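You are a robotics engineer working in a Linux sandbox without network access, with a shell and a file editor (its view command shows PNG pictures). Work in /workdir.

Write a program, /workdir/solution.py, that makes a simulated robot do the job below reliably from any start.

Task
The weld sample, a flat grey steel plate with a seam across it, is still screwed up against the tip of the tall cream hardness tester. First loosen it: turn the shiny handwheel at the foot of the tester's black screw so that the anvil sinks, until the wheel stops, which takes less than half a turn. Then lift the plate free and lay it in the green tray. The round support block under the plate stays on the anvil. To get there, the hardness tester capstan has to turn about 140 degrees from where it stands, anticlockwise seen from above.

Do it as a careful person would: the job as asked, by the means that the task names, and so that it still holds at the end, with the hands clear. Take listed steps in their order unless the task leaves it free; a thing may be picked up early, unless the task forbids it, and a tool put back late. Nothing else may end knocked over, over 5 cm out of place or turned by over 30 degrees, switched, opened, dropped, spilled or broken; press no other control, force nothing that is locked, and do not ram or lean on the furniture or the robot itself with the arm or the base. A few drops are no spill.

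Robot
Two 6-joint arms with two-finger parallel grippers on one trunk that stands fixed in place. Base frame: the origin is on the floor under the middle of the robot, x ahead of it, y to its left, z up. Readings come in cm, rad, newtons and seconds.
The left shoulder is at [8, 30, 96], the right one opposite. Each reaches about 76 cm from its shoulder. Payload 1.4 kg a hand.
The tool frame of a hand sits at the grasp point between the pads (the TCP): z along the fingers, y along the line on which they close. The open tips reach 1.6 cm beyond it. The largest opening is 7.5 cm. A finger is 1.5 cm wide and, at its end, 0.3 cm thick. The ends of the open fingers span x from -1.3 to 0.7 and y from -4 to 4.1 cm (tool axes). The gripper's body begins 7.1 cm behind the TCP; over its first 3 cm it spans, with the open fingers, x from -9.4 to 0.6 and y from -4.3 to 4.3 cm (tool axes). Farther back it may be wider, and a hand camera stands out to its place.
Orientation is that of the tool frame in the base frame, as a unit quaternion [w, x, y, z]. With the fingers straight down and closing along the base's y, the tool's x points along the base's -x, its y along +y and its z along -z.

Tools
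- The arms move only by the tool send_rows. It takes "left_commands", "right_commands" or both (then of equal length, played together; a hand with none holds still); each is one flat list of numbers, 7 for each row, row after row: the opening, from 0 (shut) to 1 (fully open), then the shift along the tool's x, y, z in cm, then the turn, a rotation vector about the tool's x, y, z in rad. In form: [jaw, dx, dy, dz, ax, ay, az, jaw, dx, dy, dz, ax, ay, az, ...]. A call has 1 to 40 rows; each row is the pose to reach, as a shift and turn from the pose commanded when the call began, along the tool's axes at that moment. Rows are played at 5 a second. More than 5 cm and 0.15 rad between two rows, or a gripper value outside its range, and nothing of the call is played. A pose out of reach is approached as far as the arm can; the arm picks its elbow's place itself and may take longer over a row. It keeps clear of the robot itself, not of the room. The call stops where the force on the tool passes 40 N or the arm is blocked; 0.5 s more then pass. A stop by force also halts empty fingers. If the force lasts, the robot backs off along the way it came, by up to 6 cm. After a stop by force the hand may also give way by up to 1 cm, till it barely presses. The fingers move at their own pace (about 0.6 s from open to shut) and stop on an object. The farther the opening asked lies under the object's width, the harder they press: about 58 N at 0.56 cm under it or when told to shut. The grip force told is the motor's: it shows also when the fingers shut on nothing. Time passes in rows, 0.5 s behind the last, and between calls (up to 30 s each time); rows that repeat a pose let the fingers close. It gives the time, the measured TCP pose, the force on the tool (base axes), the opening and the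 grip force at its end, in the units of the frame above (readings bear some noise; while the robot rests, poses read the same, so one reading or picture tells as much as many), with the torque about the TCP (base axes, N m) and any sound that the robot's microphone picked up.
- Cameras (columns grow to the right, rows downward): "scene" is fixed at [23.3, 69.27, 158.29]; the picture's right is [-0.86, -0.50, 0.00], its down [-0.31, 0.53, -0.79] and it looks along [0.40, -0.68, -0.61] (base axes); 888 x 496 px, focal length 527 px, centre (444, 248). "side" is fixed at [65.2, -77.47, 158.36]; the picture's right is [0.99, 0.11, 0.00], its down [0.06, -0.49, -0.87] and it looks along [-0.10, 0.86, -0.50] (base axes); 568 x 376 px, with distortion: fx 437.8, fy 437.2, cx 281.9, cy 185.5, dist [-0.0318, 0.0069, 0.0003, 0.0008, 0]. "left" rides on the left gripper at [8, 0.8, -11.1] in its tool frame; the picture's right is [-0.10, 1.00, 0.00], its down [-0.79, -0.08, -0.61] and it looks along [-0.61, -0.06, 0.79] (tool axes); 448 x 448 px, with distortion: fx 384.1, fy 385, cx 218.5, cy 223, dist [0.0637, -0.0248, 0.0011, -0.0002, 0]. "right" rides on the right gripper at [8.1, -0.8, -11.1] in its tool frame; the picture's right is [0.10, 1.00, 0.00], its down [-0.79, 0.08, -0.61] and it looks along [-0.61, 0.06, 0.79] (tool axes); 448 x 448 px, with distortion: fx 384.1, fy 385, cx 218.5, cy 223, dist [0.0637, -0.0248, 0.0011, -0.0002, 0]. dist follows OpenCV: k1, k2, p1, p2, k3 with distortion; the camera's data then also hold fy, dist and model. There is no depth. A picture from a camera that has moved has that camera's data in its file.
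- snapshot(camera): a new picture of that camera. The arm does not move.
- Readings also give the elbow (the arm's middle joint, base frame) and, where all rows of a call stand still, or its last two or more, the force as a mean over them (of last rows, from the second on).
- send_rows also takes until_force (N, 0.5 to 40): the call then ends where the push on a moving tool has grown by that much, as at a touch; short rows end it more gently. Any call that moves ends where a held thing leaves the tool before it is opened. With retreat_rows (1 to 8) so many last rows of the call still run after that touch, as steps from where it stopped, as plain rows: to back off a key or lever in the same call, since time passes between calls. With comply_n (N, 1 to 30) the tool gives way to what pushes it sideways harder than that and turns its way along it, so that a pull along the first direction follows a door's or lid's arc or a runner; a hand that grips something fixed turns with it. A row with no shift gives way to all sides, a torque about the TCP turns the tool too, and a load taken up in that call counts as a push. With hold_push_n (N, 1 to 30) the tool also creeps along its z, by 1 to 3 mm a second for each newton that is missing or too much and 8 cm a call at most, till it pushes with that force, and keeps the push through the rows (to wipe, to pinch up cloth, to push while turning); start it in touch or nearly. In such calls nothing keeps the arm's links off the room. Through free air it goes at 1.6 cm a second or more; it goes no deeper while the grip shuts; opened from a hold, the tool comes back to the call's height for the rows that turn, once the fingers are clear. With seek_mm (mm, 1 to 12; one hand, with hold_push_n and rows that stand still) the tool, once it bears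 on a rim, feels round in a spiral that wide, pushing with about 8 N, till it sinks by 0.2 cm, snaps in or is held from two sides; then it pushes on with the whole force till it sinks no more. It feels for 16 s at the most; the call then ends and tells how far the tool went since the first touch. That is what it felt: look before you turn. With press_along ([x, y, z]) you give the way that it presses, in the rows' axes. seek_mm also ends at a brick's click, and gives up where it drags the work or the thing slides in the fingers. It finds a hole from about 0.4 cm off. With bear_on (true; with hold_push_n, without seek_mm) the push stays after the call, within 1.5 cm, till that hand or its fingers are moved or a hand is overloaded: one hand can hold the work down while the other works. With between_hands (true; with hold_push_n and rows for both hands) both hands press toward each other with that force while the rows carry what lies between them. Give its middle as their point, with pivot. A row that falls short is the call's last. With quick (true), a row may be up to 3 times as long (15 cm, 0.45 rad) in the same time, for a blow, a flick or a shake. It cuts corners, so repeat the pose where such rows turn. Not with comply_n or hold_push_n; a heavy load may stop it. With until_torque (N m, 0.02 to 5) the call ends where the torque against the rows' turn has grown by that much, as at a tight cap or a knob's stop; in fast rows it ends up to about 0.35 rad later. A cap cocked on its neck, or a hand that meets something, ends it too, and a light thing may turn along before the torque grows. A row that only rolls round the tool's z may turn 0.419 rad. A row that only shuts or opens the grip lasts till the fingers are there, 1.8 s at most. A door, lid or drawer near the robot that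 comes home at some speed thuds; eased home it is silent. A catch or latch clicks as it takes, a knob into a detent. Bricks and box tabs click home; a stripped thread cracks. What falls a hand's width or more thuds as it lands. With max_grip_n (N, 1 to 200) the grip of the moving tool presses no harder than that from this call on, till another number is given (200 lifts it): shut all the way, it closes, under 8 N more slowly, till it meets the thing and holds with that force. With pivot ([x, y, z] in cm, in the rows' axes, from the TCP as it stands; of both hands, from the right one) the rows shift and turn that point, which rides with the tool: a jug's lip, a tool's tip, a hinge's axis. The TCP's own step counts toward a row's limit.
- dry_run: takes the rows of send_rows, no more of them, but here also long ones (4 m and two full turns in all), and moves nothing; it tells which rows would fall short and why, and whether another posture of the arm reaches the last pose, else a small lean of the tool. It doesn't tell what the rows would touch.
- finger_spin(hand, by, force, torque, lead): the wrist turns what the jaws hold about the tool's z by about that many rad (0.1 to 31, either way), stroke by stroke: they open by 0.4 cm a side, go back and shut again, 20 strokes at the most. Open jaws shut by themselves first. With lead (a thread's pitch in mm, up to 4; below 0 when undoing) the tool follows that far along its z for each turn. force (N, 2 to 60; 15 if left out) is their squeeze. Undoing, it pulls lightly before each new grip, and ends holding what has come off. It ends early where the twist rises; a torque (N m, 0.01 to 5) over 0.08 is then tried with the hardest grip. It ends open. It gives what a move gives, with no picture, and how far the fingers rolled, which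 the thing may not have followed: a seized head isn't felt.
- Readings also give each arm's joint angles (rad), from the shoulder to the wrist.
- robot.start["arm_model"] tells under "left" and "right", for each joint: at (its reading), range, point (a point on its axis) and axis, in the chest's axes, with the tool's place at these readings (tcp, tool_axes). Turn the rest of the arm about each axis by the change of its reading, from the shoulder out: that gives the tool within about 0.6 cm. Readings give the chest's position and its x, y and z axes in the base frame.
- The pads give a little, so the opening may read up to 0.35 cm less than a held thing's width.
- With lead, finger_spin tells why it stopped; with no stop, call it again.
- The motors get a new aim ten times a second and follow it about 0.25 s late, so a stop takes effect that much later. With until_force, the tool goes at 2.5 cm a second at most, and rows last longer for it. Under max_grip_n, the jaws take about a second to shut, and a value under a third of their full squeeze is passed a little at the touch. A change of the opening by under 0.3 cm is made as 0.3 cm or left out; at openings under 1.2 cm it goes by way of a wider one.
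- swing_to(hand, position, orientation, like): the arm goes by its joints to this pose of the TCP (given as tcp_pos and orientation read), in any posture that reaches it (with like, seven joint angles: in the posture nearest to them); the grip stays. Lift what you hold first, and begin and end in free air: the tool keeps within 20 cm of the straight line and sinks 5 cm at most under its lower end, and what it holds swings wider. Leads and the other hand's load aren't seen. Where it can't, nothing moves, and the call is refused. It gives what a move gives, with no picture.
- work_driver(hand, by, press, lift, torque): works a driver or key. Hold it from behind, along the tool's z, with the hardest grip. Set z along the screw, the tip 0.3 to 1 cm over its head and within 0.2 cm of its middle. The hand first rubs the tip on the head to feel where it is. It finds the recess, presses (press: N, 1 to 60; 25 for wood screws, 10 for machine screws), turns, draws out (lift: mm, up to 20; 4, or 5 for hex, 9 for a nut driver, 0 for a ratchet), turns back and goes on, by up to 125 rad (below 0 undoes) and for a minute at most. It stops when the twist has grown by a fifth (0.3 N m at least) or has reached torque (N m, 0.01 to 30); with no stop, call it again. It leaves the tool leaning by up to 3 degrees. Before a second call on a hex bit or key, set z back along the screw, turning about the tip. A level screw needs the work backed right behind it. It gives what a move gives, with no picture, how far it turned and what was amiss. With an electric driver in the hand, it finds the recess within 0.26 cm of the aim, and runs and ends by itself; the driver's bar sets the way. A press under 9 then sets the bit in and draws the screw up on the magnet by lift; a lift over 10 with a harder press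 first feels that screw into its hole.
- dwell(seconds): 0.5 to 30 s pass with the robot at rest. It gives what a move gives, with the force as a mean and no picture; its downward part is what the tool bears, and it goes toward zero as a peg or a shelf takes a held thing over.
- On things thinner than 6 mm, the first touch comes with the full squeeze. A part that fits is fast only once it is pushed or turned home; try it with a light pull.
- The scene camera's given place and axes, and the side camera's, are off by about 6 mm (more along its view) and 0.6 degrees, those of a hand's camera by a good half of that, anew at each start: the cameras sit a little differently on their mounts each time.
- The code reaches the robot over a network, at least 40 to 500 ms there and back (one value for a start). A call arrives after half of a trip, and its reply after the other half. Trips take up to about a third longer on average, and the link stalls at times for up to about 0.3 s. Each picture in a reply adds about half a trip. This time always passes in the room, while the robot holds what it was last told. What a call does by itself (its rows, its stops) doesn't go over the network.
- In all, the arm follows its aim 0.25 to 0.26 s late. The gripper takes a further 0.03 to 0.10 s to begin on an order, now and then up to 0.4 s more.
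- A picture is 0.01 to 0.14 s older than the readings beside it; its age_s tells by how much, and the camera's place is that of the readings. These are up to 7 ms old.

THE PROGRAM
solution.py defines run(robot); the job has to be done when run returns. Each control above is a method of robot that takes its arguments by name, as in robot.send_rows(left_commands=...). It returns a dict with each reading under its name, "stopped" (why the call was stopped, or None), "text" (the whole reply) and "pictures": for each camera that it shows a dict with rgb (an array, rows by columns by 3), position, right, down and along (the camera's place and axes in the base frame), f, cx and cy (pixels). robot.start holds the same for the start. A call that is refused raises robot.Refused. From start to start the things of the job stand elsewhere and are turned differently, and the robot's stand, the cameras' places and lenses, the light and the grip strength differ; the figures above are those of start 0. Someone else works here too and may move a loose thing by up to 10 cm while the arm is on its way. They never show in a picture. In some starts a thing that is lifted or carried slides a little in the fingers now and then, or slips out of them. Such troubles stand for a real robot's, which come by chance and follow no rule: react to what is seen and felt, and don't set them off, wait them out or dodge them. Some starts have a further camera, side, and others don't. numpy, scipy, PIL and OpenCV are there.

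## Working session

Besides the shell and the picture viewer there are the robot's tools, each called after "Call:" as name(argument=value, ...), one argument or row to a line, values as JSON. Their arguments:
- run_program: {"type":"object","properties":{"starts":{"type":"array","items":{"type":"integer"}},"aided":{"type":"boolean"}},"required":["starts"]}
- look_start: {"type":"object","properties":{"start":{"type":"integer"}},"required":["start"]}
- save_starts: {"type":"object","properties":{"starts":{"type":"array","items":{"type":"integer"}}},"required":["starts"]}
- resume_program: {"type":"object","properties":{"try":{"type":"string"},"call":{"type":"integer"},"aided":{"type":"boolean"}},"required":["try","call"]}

Start 0 reads:
clock: 0.0
left_tcp_pos: [39.84, 30.27, 89.28]
left_orientation: [0.004, 0.0, 1.0, 0.003]
left_ft_force: [-0.2, 0.1, -0.1]
left_moment: [0.03, -0.02, -0.03]
left_width: 7.5
left_gripper_force: 0.0
left_joint angles: [-0.005, 0.457, 0.0, 1.607, 1.07, 1.576, -0.005]
left_elbow: [19.7, 30.09, 119.7]
right_tcp_pos: [40.01, -30.27, 88.96]
right_orientation: [0.004, 0.0, 1.0, -0.004]
right_ft_force: [-0.8, 0.1, -0.2]
right_moment: [0.01, -0.01, 0.01]
right_width: 7.5
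right_gripper_force: 0.0
right_joint angles: [-0.003, 0.464, 0.0, 1.609, 1.058, 1.58, -0.003]
right_elbow: [19.8, -30.09, 119.6]
chest position: [0.01, 0.01, 95.99]
chest axes: [[1.0, 0.0, 0.0], [0.0, 1.0, 0.0], [0.0, 0.0, 1.0]]
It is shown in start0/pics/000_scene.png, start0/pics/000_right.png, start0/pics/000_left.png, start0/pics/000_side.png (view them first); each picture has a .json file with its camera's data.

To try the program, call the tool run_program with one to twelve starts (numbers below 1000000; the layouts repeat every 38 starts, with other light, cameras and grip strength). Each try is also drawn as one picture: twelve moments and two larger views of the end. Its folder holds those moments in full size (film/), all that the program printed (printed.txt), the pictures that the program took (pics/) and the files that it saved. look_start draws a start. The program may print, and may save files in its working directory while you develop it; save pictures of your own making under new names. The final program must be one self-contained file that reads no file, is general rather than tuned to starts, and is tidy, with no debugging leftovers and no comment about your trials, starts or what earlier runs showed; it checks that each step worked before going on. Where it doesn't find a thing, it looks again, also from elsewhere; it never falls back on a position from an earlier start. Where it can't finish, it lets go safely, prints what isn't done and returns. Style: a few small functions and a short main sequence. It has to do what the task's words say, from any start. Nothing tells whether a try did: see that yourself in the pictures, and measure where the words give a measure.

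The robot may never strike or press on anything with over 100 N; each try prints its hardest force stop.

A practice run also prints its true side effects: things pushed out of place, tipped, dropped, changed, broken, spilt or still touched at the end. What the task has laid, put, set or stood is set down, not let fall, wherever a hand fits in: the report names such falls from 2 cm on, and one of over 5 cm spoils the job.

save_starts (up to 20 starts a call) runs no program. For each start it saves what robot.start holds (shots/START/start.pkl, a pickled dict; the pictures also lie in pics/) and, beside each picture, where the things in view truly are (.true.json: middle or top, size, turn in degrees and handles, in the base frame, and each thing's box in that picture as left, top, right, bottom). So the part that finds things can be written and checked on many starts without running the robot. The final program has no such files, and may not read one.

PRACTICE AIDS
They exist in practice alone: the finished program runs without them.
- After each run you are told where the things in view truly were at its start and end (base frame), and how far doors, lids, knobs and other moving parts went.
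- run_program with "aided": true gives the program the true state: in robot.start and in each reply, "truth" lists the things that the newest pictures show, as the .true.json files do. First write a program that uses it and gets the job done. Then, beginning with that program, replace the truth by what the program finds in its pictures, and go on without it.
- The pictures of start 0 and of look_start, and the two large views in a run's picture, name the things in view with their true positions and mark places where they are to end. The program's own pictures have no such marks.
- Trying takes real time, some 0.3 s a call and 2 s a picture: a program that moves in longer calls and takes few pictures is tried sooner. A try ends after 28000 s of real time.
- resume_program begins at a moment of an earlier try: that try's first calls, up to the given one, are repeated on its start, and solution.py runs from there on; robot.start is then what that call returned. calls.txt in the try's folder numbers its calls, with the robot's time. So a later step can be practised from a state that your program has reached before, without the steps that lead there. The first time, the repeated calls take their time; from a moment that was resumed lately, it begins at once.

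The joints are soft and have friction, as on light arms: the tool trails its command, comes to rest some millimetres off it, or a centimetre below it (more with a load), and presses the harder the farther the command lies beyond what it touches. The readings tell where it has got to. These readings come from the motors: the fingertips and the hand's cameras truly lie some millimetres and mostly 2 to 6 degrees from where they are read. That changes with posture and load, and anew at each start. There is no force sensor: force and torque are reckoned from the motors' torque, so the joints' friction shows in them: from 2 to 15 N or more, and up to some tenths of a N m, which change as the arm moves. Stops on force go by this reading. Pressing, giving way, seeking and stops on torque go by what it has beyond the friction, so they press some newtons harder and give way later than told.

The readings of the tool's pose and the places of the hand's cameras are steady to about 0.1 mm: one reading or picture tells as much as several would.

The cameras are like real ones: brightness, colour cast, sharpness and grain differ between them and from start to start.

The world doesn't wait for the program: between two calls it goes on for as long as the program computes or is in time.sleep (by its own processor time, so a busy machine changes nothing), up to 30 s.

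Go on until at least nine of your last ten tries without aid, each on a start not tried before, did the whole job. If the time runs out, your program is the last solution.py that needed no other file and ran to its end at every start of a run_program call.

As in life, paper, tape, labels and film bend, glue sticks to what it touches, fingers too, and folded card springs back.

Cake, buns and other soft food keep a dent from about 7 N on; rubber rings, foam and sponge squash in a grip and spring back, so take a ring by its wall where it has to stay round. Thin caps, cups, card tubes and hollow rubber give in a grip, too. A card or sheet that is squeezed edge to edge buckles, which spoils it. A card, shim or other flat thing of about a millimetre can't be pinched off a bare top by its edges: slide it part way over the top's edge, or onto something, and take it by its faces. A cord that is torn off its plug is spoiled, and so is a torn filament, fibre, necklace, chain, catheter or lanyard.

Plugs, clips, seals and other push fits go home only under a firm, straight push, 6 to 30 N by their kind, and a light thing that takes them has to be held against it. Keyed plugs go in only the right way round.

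```bash
cd /workdir; ls -laR . | head -50; for f in start0/pics/*.json; do echo $f; cat $f; echo; done; nproc; python3 -V; pip list 2>/dev/null | head -50
```

```text
.:
total 16
drwxr-xr-x  4 agent agent 4096 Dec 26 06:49 .
drwxr-xr-x 22 root  root  4096 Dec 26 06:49 ..
drwxr-xr-x  2 agent agent 4096 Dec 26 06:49 pics
drwxr-xr-x  3 agent agent 4096 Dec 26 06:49 start0

./pics:
total 8
drwxr-xr-x 2 agent agent 4096 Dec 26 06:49 .
drwxr-xr-x 4 agent agent 4096 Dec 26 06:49 ..

./start0:
total 12
drwxr-xr-x 3 agent agent 4096 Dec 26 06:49 .
drwxr-xr-x 4 agent agent 4096 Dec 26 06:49 ..
drwxr-xr-x 2 agent agent 4096 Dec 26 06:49 pics

./start0/pics:
total 1420
drwxr-xr-x 2 agent agent   4096 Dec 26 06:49 .
drwxr-xr-x 3 agent agent   4096 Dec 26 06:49 ..
-rw-r--r-- 1 agent agent    274 Jan  1  1970 000_left.json
-rw-r--r-- 1 agent agent 215843 Jan  1  1970 000_left.png
-rw-r--r-- 1 agent agent    276 Jan  1  1970 000_right.json
-rw-r--r-- 1 agent agent 197711 Jan  1  1970 000_right.png
-rw-r--r-- 1 agent agent    196 Jan  1  1970 000_scene.json
-rw-r--r-- 1 agent agent 654240 Jan  1  1970 000_scene.png
-rw-r--r-- 1 agent agent    273 Jan  1  1970 000_side.json
-rw-r--r-- 1 agent agent 355297 Jan  1  1970 000_side.png
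start0/pics/000_left.json
{"position": [31.75, 31.0, 100.38], "right": [0.0987, 0.9951, 0.0055], "down": [0.7825, -0.081, 0.6174], "along": [0.6148, -0.0566, -0.7867], "f": 384.1, "cx": 218.5, "cy": 223.0, "fy": 385.0, "dist": [0.0637, -0.0248, 0.0011, -0.0002, 0], "model": "radial", "age_s": 0.041}
start0/pics/000_right.json
{"position": [31.94, -31.01, 99.95], "right": [-0.0967, 0.9953, -0.0099], "down": [0.7806, 0.0821, 0.6196], "along": [0.6174, 0.0521, -0.7849], "f": 384.1, "cx": 218.5, "cy": 223.0, "fy": 385.0, "dist": [0.0637, -0.0248, 0.0011, -0.0002, 0], "model": "radial", "age_s": 0.043}
start0/pics/000_scene.json
{"position": [23.3, 69.27, 158.29], "right": [-0.8632, -0.5048, 0.0], "down": [-0.3104, 0.5308, -0.7886], "along": [0.3981, -0.6807, -0.6149], "f": 526.9, "cx": 444.0, "cy": 248.0, "age_s": 0.056}
start0/pics/000_side.json
{"position": [65.2, -77.47, 158.36], "right": [0.9937, 0.1121, 0.0], "down": [0.0555, -0.4922, -0.8687], "along": [-0.0974, 0.8632, -0.4953], "f": 437.8, "cx": 281.9, "cy": 185.5, "fy": 437.2, "dist": [-0.0318, 0.0069, 0.0003, 0.0008, 0], "model": "radial", "age_s": 0.075}
2
Python 3.13.15
```

View /workdir/start0/pics/000_scene.png

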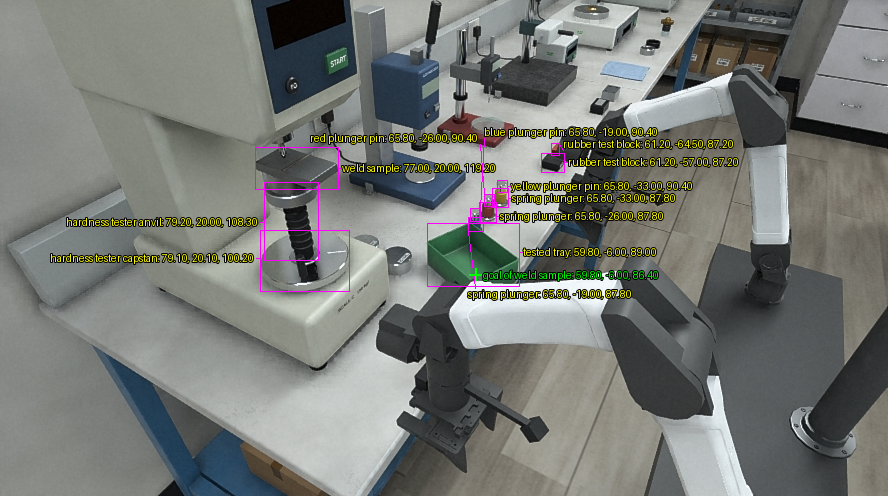

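View /workdir/start0/pics/000_side.png

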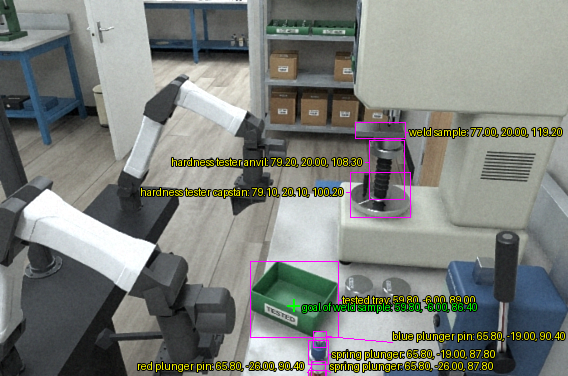

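View /workdir/start0/pics/000_left.png

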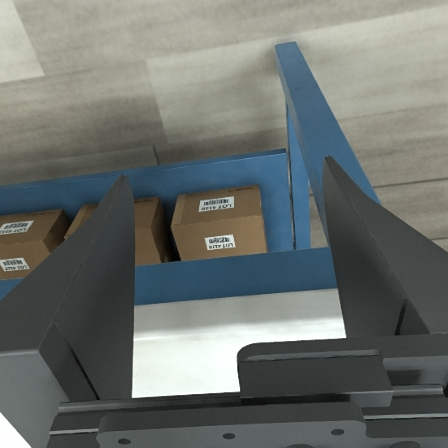

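View /workdir/start0/pics/000_right.png

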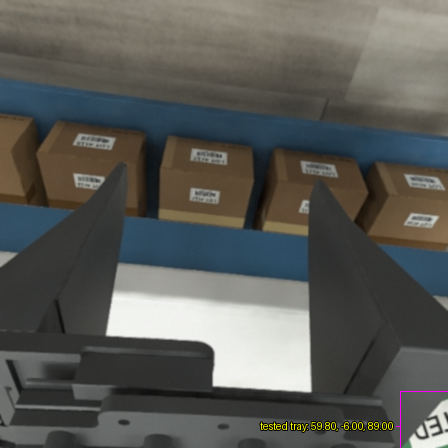

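Call:
save_starts(
  starts=[0,1,2,3,4,5,6,7,8,9,10,11,12,13,14,15,16,17,18,19],
)

```text
shots/0: start.pkl, pics/000_scene.true.json, pics/000_right.true.json, pics/000_left.true.json, pics/000_side.true.json
shots/1: start.pkl, pics/000_scene.true.json, pics/000_right.true.json, pics/000_left.true.json, pics/000_side.true.json
shots/2: start.pkl, pics/000_scene.true.json, pics/000_right.true.json, pics/000_left.true.json, pics/000_side.true.json
shots/3: start.pkl, pics/000_scene.true.json, pics/000_right.true.json, pics/000_left.true.json, pics/000_side.true.json
shots/4: start.pkl, pics/000_scene.true.json, pics/000_right.true.json, pics/000_left.true.json, pics/000_side.true.json
shots/5: start.pkl, pics/000_scene.true.json, pics/000_right.true.json, pics/000_left.true.json, pics/000_side.true.json
shots/6: start.pkl, pics/000_scene.true.json, pics/000_right.true.json, pics/000_left.true.json, pics/000_side.true.json
shots/7: start.pkl, pics/000_scene.true.json, pics/000_right.true.json, pics/000_left.true.json, pics/000_side.true.json
shots/8: start.pkl, pics/000_scene.true.json, pics/000_right.true.json, pics/000_left.true.json, pics/000_side.true.json
shots/9: start.pkl, pics/000_scene.true.json, pics/000_right.true.json, pics/000_left.true.json, pics/000_side.true.json
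shots/10: start.pkl, pics/000_scene.true.json, pics/000_right.true.json, pics/000_left.true.json, pics/000_side.true.json
shots/11: start.pkl, pics/000_scene.true.json, pics/000_right.true.json, pics/000_left.true.json, pics/000_side.true.json
shots/12: start.pkl, pics/000_scene.true.json, pics/000_right.true.json, pics/000_left.true.json, pics/000_side.true.json
shots/13: start.pkl, pics/000_scene.true.json, pics/000_right.true.json, pics/000_left.true.json, pics/000_side.true.json
shots/14: start.pkl, pics/000_scene.true.json, pics/000_right.true.json, pics/000_left.true.json, pics/000_side.true.json
shots/15: start.pkl, pics/000_scene.true.json, pics/000_right.true.json, pics/000_left.true.json, pics/000_side.true.json
shots/16: start.pkl, pics/000_scene.true.json, pics/000_right.true.json, pics/000_left.true.json, pics/000_side.true.json
shots/17: start.pkl, pics/000_scene.true.json, pics/000_right.true.json, pics/000_left.true.json, pics/000_side.true.json
shots/18: start.pkl, pics/000_scene.true.json, pics/000_right.true.json, pics/000_left.true.json, pics/000_side.true.json
shots/19: start.pkl, pics/000_scene.true.json, pics/000_right.true.json, pics/000_left.true.json, pics/000_side.true.json
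```

```bash
cd /workdir; ls shots/0 shots/0/pics; cat shots/0/pics/000_scene.true.json; python3 -c "
import pickle
d=pickle.load(open('shots/0/start.pkl','rb'))
for k,v in d.items():
    if k=='pictures':
        for c,p in v.items(): print(c,{a:(b if a!='rgb' else b.shape) for a,b in p.items()})
    else: print(k,':',v)
"
```

```text
shots/0:
pics
start.pkl

shots/0/pics:
000_left.json
000_left.png
000_left.true.json
000_right.json
000_right.png
000_right.true.json
000_scene.json
000_scene.png
000_scene.true.json
000_side.json
000_side.png
000_side.true.json
{"time_s": 0.0, "things": [{"name": "hardness tester capstan", "centre": [79.1, 20.1, 100.2], "handles": [[75.8, 24.2, 103.4]], "moves": "turns", "axis": [0.0, 0.0, -1.0], "pivot": [79.2, 20.0, 99.0], "now": 140.4, "shut_open": [0.0, 1260.0], "box": [260, 230, 349, 291]}, {"name": "weld sample", "centre": [77.0, 20.0, 119.2], "size": [11.0, 6.0, 1.6], "yaw": -180.0, "tilt": 0, "foot_top_z": [118.4, 120.0], "box": [255, 147, 338, 189]}, {"name": "tested tray inside", "top": [59.8, -6.0, 86.4], "size": [14.8, 10.8], "yaw": -23.0}, {"name": "spring plunger", "centre": [65.8, -33.0, 87.8], "size": [4.0, 4.0, 3.6], "yaw": -90.0, "tilt": 0, "foot_top_z": [86.0, 89.6], "box": [492, 188, 508, 207]}, {"name": "yellow plunger pin", "centre": [65.8, -33.0, 90.4], "moves": "slides", "axis": [0.0, 0.0, -1.0], "now": -0.0, "shut_open": [0.0, 1.8], "box": [497, 180, 507, 192]}, {"name": "spring plunger", "centre": [65.8, -26.0, 87.8], "size": [4.0, 4.0, 3.6], "yaw": -90.0, "tilt": 0, "foot_top_z": [86.0, 89.6], "box": [479, 202, 496, 222]}, {"name": "red plunger pin", "centre": [65.8, -26.0, 90.4], "moves": "slides", "axis": [0.0, 0.0, -1.0], "now": -0.0, "shut_open": [0.0, 1.8], "box": [484, 194, 494, 206]}, {"name": "spring plunger",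 "centre": [65.8, -19.0, 87.8], "size": [4.0, 4.0, 3.6], "yaw": -90.0, "tilt": 0, "foot_top_z": [86.0, 89.6], "box": [468, 217, 483, 231]}, {"name": "blue plunger pin", "centre": [65.8, -19.0, 90.4], "moves": "slides", "axis": [0.0, 0.0, -1.0], "now": -0.0, "shut_open": [0.0, 1.8], "box": [470, 208, 480, 221]}, {"name": "tested tray", "centre": [59.8, -6.0, 89.0], "size": [16.0, 12.0, 6.0], "yaw": -23.0, "tilt": 0, "foot_top_z": [86.0, 92.0], "box": [427, 223, 519, 286]}, {"name": "rubber test block", "centre": [61.2, -57.0, 87.2], "size": [5.0, 5.0, 2.4], "yaw": -90.0, "tilt": 0, "foot_top_z": [86.0, 88.4], "box": [541, 153, 564, 172]}, {"name": "rubber test block", "centre": [61.2, -64.5, 87.2], "size": [5.0, 5.0, 2.4], "yaw": -90.0, "tilt": 0, "foot_top_z": [86.0, 88.4], "box": [551, 143, 559, 155]}, {"name": "hardness tester anvil", "centre": [79.2, 20.0, 108.3], "moves": "slides", "axis": [0.0, 0.0, 1.0], "now": 0.39, "shut_open": [0.0, 3.5], "box": [264, 182, 318, 260]}]}stopped : None
text : clock: 0.0
left_tcp_pos: [39.84, 30.27, 89.28]
left_orientation: [0.004, 0.0, 1.0, 0.003]
left_ft_force: [-0.2, 0.1, -0.1]
left_moment: [0.03, -0.02, -0.03]
left_width: 7.5
left_gripper_force: 0.0
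left_joint angles: [-0.005, 0.457, 0.0, 1.607, 1.07, 1.576, -0.005]
left_elbow: [19.7, 30.09, 119.7]
right_tcp_pos: [40.01, -30.27, 88.96]
right_orientation: [0.004, 0.0, 1.0, -0.004]
right_ft_force: [-0.8, 0.1, -0.2]
right_moment: [0.01, -0.01, 0.01]
right_width: 7.5
right_gripper_force: 0.0
right_joint angles: [-0.003, 0.464, 0.0, 1.609, 1.058, 1.58, -0.003]
right_elbow: [19.8, -30.09, 119.6]
chest position: [0.01, 0.01, 95.99]
chest axes: [[1.0, 0.0, 0.0], [0.0, 1.0, 0.0], [0.0, 0.0, 1.0]]
clock : 0.0
left_tcp_pos : [39.84, 30.27, 89.28]
left_orientation : [0.004, 0.0, 1.0, 0.003]
left_ft_force : [-0.2, 0.1, -0.1]
left_moment : [0.03, -0.02, -0.03]
left_width : 7.5
left_gripper_force : 0.0
left_joint angles : [-0.005, 0.457, 0.0, 1.607, 1.07, 1.576, -0.005]
left_elbow : [19.7, 30.09, 119.7]
right_tcp_pos : [40.01, -30.27, 88.96]
right_orientation : [0.004, 0.0, 1.0, -0.004]
right_ft_force : [-0.8, 0.1, -0.2]
right_moment : [0.01, -0.01, 0.01]
right_width : 7.5
right_gripper_force : 0.0
right_joint angles : [-0.003, 0.464, 0.0, 1.609, 1.058, 1.58, -0.003]
right_elbow : [19.8, -30.09, 119.6]
chest position : [0.01, 0.01, 95.99]
chest axes : [[1.0, 0.0, 0.0], [0.0, 1.0, 0.0], [0.0, 0.0, 1.0]]
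scene {'position': array([ 23.3 ,  69.27, 158.29]), 'right': array([-0.8632, -0.5048,  0.    ]), 'down': array([-0.3104,  0.5308, -0.7886]), 'along': array([ 0.3981, -0.6807, -0.6149]), 'f': 526.9, 'cx': 444.0, 'cy': 248.0, 'age_s': 0.056, 'rgb': (496, 888, 3)}
right {'position': array([ 31.94, -31.01,  99.95]), 'right': array([-0.0967,  0.9953, -0.0099]), 'down': array([0.7806, 0.0821, 0.6196]), 'along': array([ 0.6174,  0.0521, -0.7849]), 'f': 384.1, 'cx': 218.5, 'cy': 223.0, 'fy': 385.0, 'dist': array([ 0.0637, -0.0248,  0.0011, -0.0002,  0.    ]), 'model': 'radial', 'age_s': 0.043, 'rgb': (448, 448, 3)}
left {'position': array([ 31.75,  31.  , 100.38]), 'right': array([0.0987, 0.9951, 0.0055]), 'down': array([ 0.7825, -0.081 ,  0.6174]), 'along': array([ 0.6148, -0.0566, -0.7867]), 'f': 384.1, 'cx': 218.5, 'cy': 223.0, 'fy': 385.0, 'dist': array([ 0.0637, -0.0248,  0.0011, -0.0002,  0.    ]), 'model': 'radial', 'age_s': 0.041, 'rgb': (448, 448, 3)}
side {'position': array([ 65.2 , -77.47, 158.36]), 'right': array([0.9937, 0.1121, 0.    ]), 'down': array([ 0.0555, -0.4922, -0.8687]), 'along': array([-0.0974,  0.8632, -0.4953]), 'f': 437.8, 'cx': 281.9, 'cy': 185.5, 'fy': 437.2, 'dist': array([-0.0318,  0.0069,  0.0003,  0.0008,  0.    ]), 'model': 'radial', 'age_s': 0.075, 'rgb': (376, 568, 3)}
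arm_model : {'left': {'at': [-0.00454, 0.45797, 0.0, 1.6071, 1.07006, 1.57638, -0.00506], 'range': [[-2.58309, 3.01942], [-1.53589, 2.05949], [0.0, 0.0], [0.03491, 3.05433], [-1.53589, 1.53589], [0.03491, 3.10669], [-2.05949, 2.05949]], 'point': [[6.0, 30.0, -4.09], [8.0, 30.01, 0.0], [8.0, 30.01, 0.0], [19.67, 30.06, 23.68], [44.09, 30.17, 17.34], [48.08, 30.19, 9.96], [44.16, 30.19, 6.41]], 'axis': [[0.0, 0.0, -1.0], [-0.0045, 1.0, 0.0], [0.0, 0.0, 0.0], [-0.0045, 1.0, 0.0], [-0.0045, 1.0, 0.0], [1.0, 0.0045, 0.0064], [-0.0064, -0.0056, 1.0]], 'slides': [False, False, False, False, False, False, False], 'tcp': [39.84, 30.27, -6.72], 'tool_axes': [[-1.0, 0.0006, -0.0064], [0.0006, 1.0, 0.0056], [0.0064, 0.0056, -1.0]]}, 'right': {'at': [-0.00384, 0.46496, 0.0, 1.60989, 1.05715, 1.57917, -0.00314], 'range': [[-2.58309, 3.01942], [-1.53589, 2.05949], [0.0, 0.0], [0.03491, 3.05433], [-1.53589, 1.53589], [0.03491, 3.10669], [-2.05949, 2.05949]], 'point': [[6.0, -30.0, -4.09], [8.0, -30.01, 0.0], [8.0, -30.01, 0.0], [19.84, -30.05, 23.6], [44.19, -30.14, 17.02], [48.21, -30.16, 9.66], [44.29, -30.18, 6.09]], 'axis': [[0.0, 0.0, 1.0], [0.0038, 1.0, 0.0], [0.0, 0.0, 0.0], [0.0038, 1.0, 0.0], [0.0038, 1.0, 0.0], [-0.9999, 0.0038, -0.0095], [0.0095, -0.0084, -0.9999]], 'slides': [False, False, False, False, False, False, False], 'tcp': [40.02, -30.28, -7.05], 'tool_axes': [[-1.0, 0.0006, -0.0095], [0.0007, 1.0, -0.0084], [0.0095, -0.0084, -0.9999]]}}
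```

```bash
cd /workdir; cat > summ.py <<'E'
import pickle,json,sys,glob,os
import numpy as np
for s in sorted(int(os.path.basename(p)) for p in glob.glob('shots/*')):
    d=pickle.load(open(f'shots/{s}/start.pkl','rb'))
    T={}
    for c in d['pictures']:
        for t in json.load(open(f'shots/{s}/pics/000_{c}.true.json'))['things']:
            T[t['name']]=t
    c=T.get('hardness tester capstan');w=T.get('weld sample');tr=T.get('tested tray')
    sc=d['pictures']['scene']
    h=np.array(c['handles'][0])-c['pivot']
    print(s,'piv',c['pivot'],'h',np.round(h,1),'r%.1f a%.0f'%(np.hypot(*h[:2]),np.degrees(np.arctan2(h[1],h[0]))),'now',c['now'],'| plate',w['centre'],w['size'],w['yaw'],'| tray',tr and (tr['centre'],tr['size'],tr['yaw']))
    print('     cam',sc['position'],sc['f'],sc['rgb'].shape, 'side' in d['pictures'] and d['pictures']['side']['position'], d['left_tcp_pos'], d['chest position'], d['chest axes'][0])
E
python3 summ.py
```

```text
0 piv [79.2, 20.0, 99.0] h [-3.4  4.2  4.4] r5.4 a129 now 140.4 | plate [77.0, 20.0, 119.2] [11.0, 6.0, 1.6] -180.0 | tray ([59.8, -6.0, 89.0], [16.0, 12.0, 6.0], -23.0)
     cam [ 23.3   69.27 158.29] 526.9 (496, 888, 3) [ 65.2  -77.47 158.36] [39.84, 30.27, 89.28] [0.01, 0.01, 95.99] [1.0, 0.0, 0.0]
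1 piv [74.2, 5.0, 99.0] h [-3.4  4.2  4.4] r5.4 a129 now 140.4 | plate [72.0, 5.0, 119.2] [11.0, 6.0, 1.6] -180.0 | tray ([56.9, -39.2, 89.0], [16.0, 12.0, 6.0], 179.0)
     cam [-15.81 -92.47 179.7 ] 681.4 (496, 888, 3) [ 92.38 -78.33 162.12] [39.72, 30.28, 88.5] [0.01, -0.01, 96.01] [1.0, 0.0, 0.0]
2 piv [74.2, 5.0, 99.0] h [-3.4  4.2  4.4] r5.4 a129 now 140.4 | plate [72.0, 5.0, 119.2] [11.0, 6.0, 1.6] -180.0 | tray ([56.9, -36.8, 89.0], [16.0, 12.0, 6.0], 179.0)
     cam [ -5.73 -58.28 160.93] 543.9 (496, 888, 3) [ 48.77 -85.84 160.92] [39.82, 29.88, 88.54] [-0.01, -0.0, 96.01] [1.0, 0.0, 0.0]
3 piv [74.2, 25.0, 99.0] h [-3.4  4.2  4.4] r5.4 a129 now 140.4 | plate [72.0, 25.0, 119.2] [11.0, 6.0, 1.6] -180.0 | tray ([56.9, -19.6, 89.0], [16.0, 12.0, 6.0], 179.0)
     cam [-33.23  62.36 173.76] 681.4 (496, 888, 3) [ 23.17 -44.92 183.56] [39.73, 30.27, 88.54] [0.01, -0.01, 96.0] [1.0, 0.0, 0.0]
4 piv [74.2, 5.0, 99.0] h [-3.4  4.2  4.4] r5.4 a129 now 140.4 | plate [72.0, 5.0, 119.2] [11.0, 6.0, 1.6] -180.0 | tray ([51.9, -28.0, 89.0], [16.0, 12.0, 6.0], -78.0)
     cam [ 21.57 -50.94 184.06] 543.7 (496, 888, 3) [ 19.79  43.35 184.05] [39.66, 29.97, 88.53] [-0.0, -0.0, 95.99] [1.0, 0.0, 0.0]
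5 piv [79.2, 20.0, 99.0] h [-3.4  4.2  4.4] r5.4 a129 now 140.4 | plate [77.0, 20.0, 119.2] [11.0, 6.0, 1.6] -180.0 | tray ([56.1, -13.7, 89.0], [16.0, 12.0, 6.0], 90.0)
     cam [ 25.17 -48.7  181.83] 483.9 (496, 888, 3) [ 17.51  57.56 169.59] [39.77, 30.03, 88.51] [0.0, -0.0, 96.01] [1.0, 0.0, 0.0]
6 piv [74.2, 5.0, 99.0] h [-3.4  4.2  4.4] r5.4 a129 now 140.4 | plate [72.0, 5.0, 119.2] [11.0, 6.0, 1.6] -180.0 | tray ([56.9, -35.3, 89.0], [16.0, 12.0, 6.0], 179.0)
     cam [ 11.36 -63.75 170.77] 518.2 (496, 888, 3) [ -23.71 -110.91  217.38] [39.74, 30.2, 88.58] [0.0, 0.02, 96.01] [1.0, 0.0, 0.0]
7 piv [74.2, 5.0, 99.0] h [-3.4  4.2  4.4] r5.4 a129 now 140.4 | plate [72.0, 5.0, 119.2] [11.0, 6.0, 1.6] -180.0 | tray ([56.9, -31.8, 89.0], [16.0, 12.0, 6.0], 179.0)
     cam [  1.04 -55.58 165.84] 542.3 (496, 888, 3) [ 82.2  -73.14 165.84] [39.71, 30.12, 88.47] [-0.01, 0.0, 96.0] [1.0, 0.0, 0.0]
8 piv [74.2, 15.0, 99.0] h [-3.4  4.2  4.4] r5.4 a129 now 140.4 | plate [72.0, 15.0, 119.2] [11.0, 6.0, 1.6] -180.0 | tray ([56.9, -19.6, 89.0], [16.0, 12.0, 6.0], 179.0)
     cam [ -1.89  51.97 157.59] 540.0 (496, 888, 3) [100.28 -97.18 174.5 ] [39.82, 30.27, 88.54] [0.01, 0.01, 96.01] [1.0, 0.0, 0.0]
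9 piv [79.2, 20.0, 99.0] h [-3.4  4.2  4.4] r5.4 a129 now 140.4 | plate [77.0, 20.0, 119.2] [11.0, 6.0, 1.6] -180.0 | tray ([61.9, -26.9, 89.0], [16.0, 12.0, 6.0], 179.0)
     cam [ 95.43 -68.2  164.05] 515.4 (496, 888, 3) [ 24.18  65.9  164.  ] [39.83, 30.12, 88.76] [-0.01, 0.01, 96.01] [1.0, 0.0, 0.0]
10 piv [74.2, 20.0, 99.0] h [-3.4  4.2  4.4] r5.4 a129 now 140.4 | plate [72.0, 20.0, 119.2] [11.0, 6.0, 1.6] -180.0 | tray ([53.6, -15.9, 89.0], [16.0, 12.0, 6.0], 87.0)
     cam [ 24.12  65.56 164.4 ] 575.4 (496, 888, 3) [ 96.08 -97.12 175.86] [39.65, 29.96, 88.56] [0.01, 0.02, 96.0] [1.0, 0.0, 0.0]
11 piv [74.2, 5.0, 99.0] h [-3.4  4.2  4.4] r5.4 a129 now 140.4 | plate [72.0, 5.0, 119.2] [11.0, 6.0, 1.6] -180.0 | tray ([55.1, -22.4, 89.0], [16.0, 12.0, 6.0], 91.0)
     cam [ 82.74 -71.07 156.61] 514.0 (496, 888, 3) [-21.93  76.97 173.12] [39.86, 30.29, 88.45] [0.0, 0.0, 96.0] [1.0, 0.0, 0.0]
12 piv [79.2, 20.0, 99.0] h [-3.4  4.2  4.4] r5.4 a129 now 140.4 | plate [77.0, 20.0, 119.2] [11.0, 6.0, 1.6] -180.0 | tray ([61.9, -14.8, 89.0], [16.0, 12.0, 6.0], 179.0)
     cam [  3.46  45.72 216.74] 681.4 (496, 888, 3) [ 38.59 -71.99 214.76] [39.35, 30.27, 89.22] [-0.01, 0.0, 96.0] [1.0, 0.0, 0.0]
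13 piv [79.2, 25.0, 99.0] h [-3.4  4.2  4.4] r5.4 a129 now 140.4 | plate [77.0, 25.0, 119.2] [11.0, 6.0, 1.6] -180.0 | tray ([61.9, -20.6, 89.0], [16.0, 12.0, 6.0], 179.0)
     cam [ 17.29 -64.67 159.62] 455.9 (496, 888, 3) [  81.82 -105.59  176.99] [39.84, 30.31, 89.14] [0.0, 0.0, 96.01] [1.0, 0.0, 0.0]
14 piv [79.2, 20.0, 99.0] h [-3.4  4.2  4.4] r5.4 a129 now 140.4 | plate [77.0, 20.0, 119.2] [11.0, 6.0, 1.6] -180.0 | tray ([61.9, -20.2, 89.0], [16.0, 12.0, 6.0], 179.0)
     cam [  7.36  51.97 165.73] 571.0 (496, 888, 3) [ 32.1  -67.86 166.68] [39.45, 29.91, 88.91] [-0.0, -0.01, 96.0] [1.0, 0.0, 0.0]
15 piv [79.2, 20.0, 99.0] h [-3.4  4.2  4.4] r5.4 a129 now 140.4 | plate [77.0, 20.0, 119.2] [11.0, 6.0, 1.6] -180.0 | tray ([61.9, -20.1, 89.0], [16.0, 12.0, 6.0], 179.0)
     cam [ 23.2  -44.27 183.88] 497.1 (496, 888, 3) [-23.97  69.14 176.6 ] [39.48, 30.32, 88.84] [0.0, -0.0, 95.98] [1.0, 0.0, 0.0]
16 piv [74.2, 5.0, 99.0] h [-3.4  4.2  4.4] r5.4 a129 now 140.4 | plate [72.0, 5.0, 119.2] [11.0, 6.0, 1.6] -180.0 | tray ([56.9, -29.0, 89.0], [16.0, 12.0, 6.0], 179.0)
     cam [  7.98  54.43 165.41] 539.8 (496, 888, 3) [ 47.76 -75.44 165.43] [39.3, 29.89, 89.05] [0.01, -0.01, 95.99] [1.0, 0.0, 0.0]
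17 piv [79.2, 20.0, 99.0] h [-3.4  4.2  4.4] r5.4 a129 now 140.4 | plate [77.0, 20.0, 119.2] [11.0, 6.0, 1.6] -180.0 | tray ([61.9, -23.4, 89.0], [16.0, 12.0, 6.0], 179.0)
     cam [ 20.15  53.52 175.34] 565.6 (496, 888, 3) [  -3.48 -105.24  225.49] [39.42, 29.92, 88.97] [-0.01, -0.01, 96.01] [1.0, 0.0, 0.0]
18 piv [74.2, 5.0, 99.0] h [-3.4  4.2  4.4] r5.4 a129 now 140.4 | plate [72.0, 5.0, 119.2] [11.0, 6.0, 1.6] -180.0 | tray ([53.5, -24.2, 89.0], [16.0, 12.0, 6.0], 179.0)
     cam [  5.41  57.76 166.38] 562.0 (496, 888, 3) [ 20.35 -61.55 173.1 ] [39.44, 30.01, 89.12] [0.01, 0.01, 96.0] [1.0, 0.0, 0.0]
19 piv [74.2, 5.0, 99.0] h [-3.4  4.2  4.4] r5.4 a129 now 140.4 | plate [72.0, 5.0, 119.2] [11.0, 6.0, 1.6] -180.0 | tray ([56.9, -32.9, 89.0], [16.0, 12.0, 6.0], 179.0)
     cam [ 24.87 -72.02 167.36] 488.4 (496, 888, 3) [ 1.1000e-01 -1.2819e+02  2.1044e+02] [39.73, 30.08, 88.51] [-0.01, -0.0, 96.0] [1.0, 0.0, 0.0]
```

```bash
cd /workdir; mkdir -p v; python3 -c "
import cv2,numpy as np
for k in range(3):
    ims=[cv2.resize(cv2.imread(f'shots/{s}/pics/000_scene.png'),(888,496)) for s in range(k*6+1,k*6+7)]
    cv2.imwrite(f'v/m{k}.png',np.vstack([np.hstack(ims[i:i+2]) for i in (0,2,4)]))
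"
```

```text
(no output)
```

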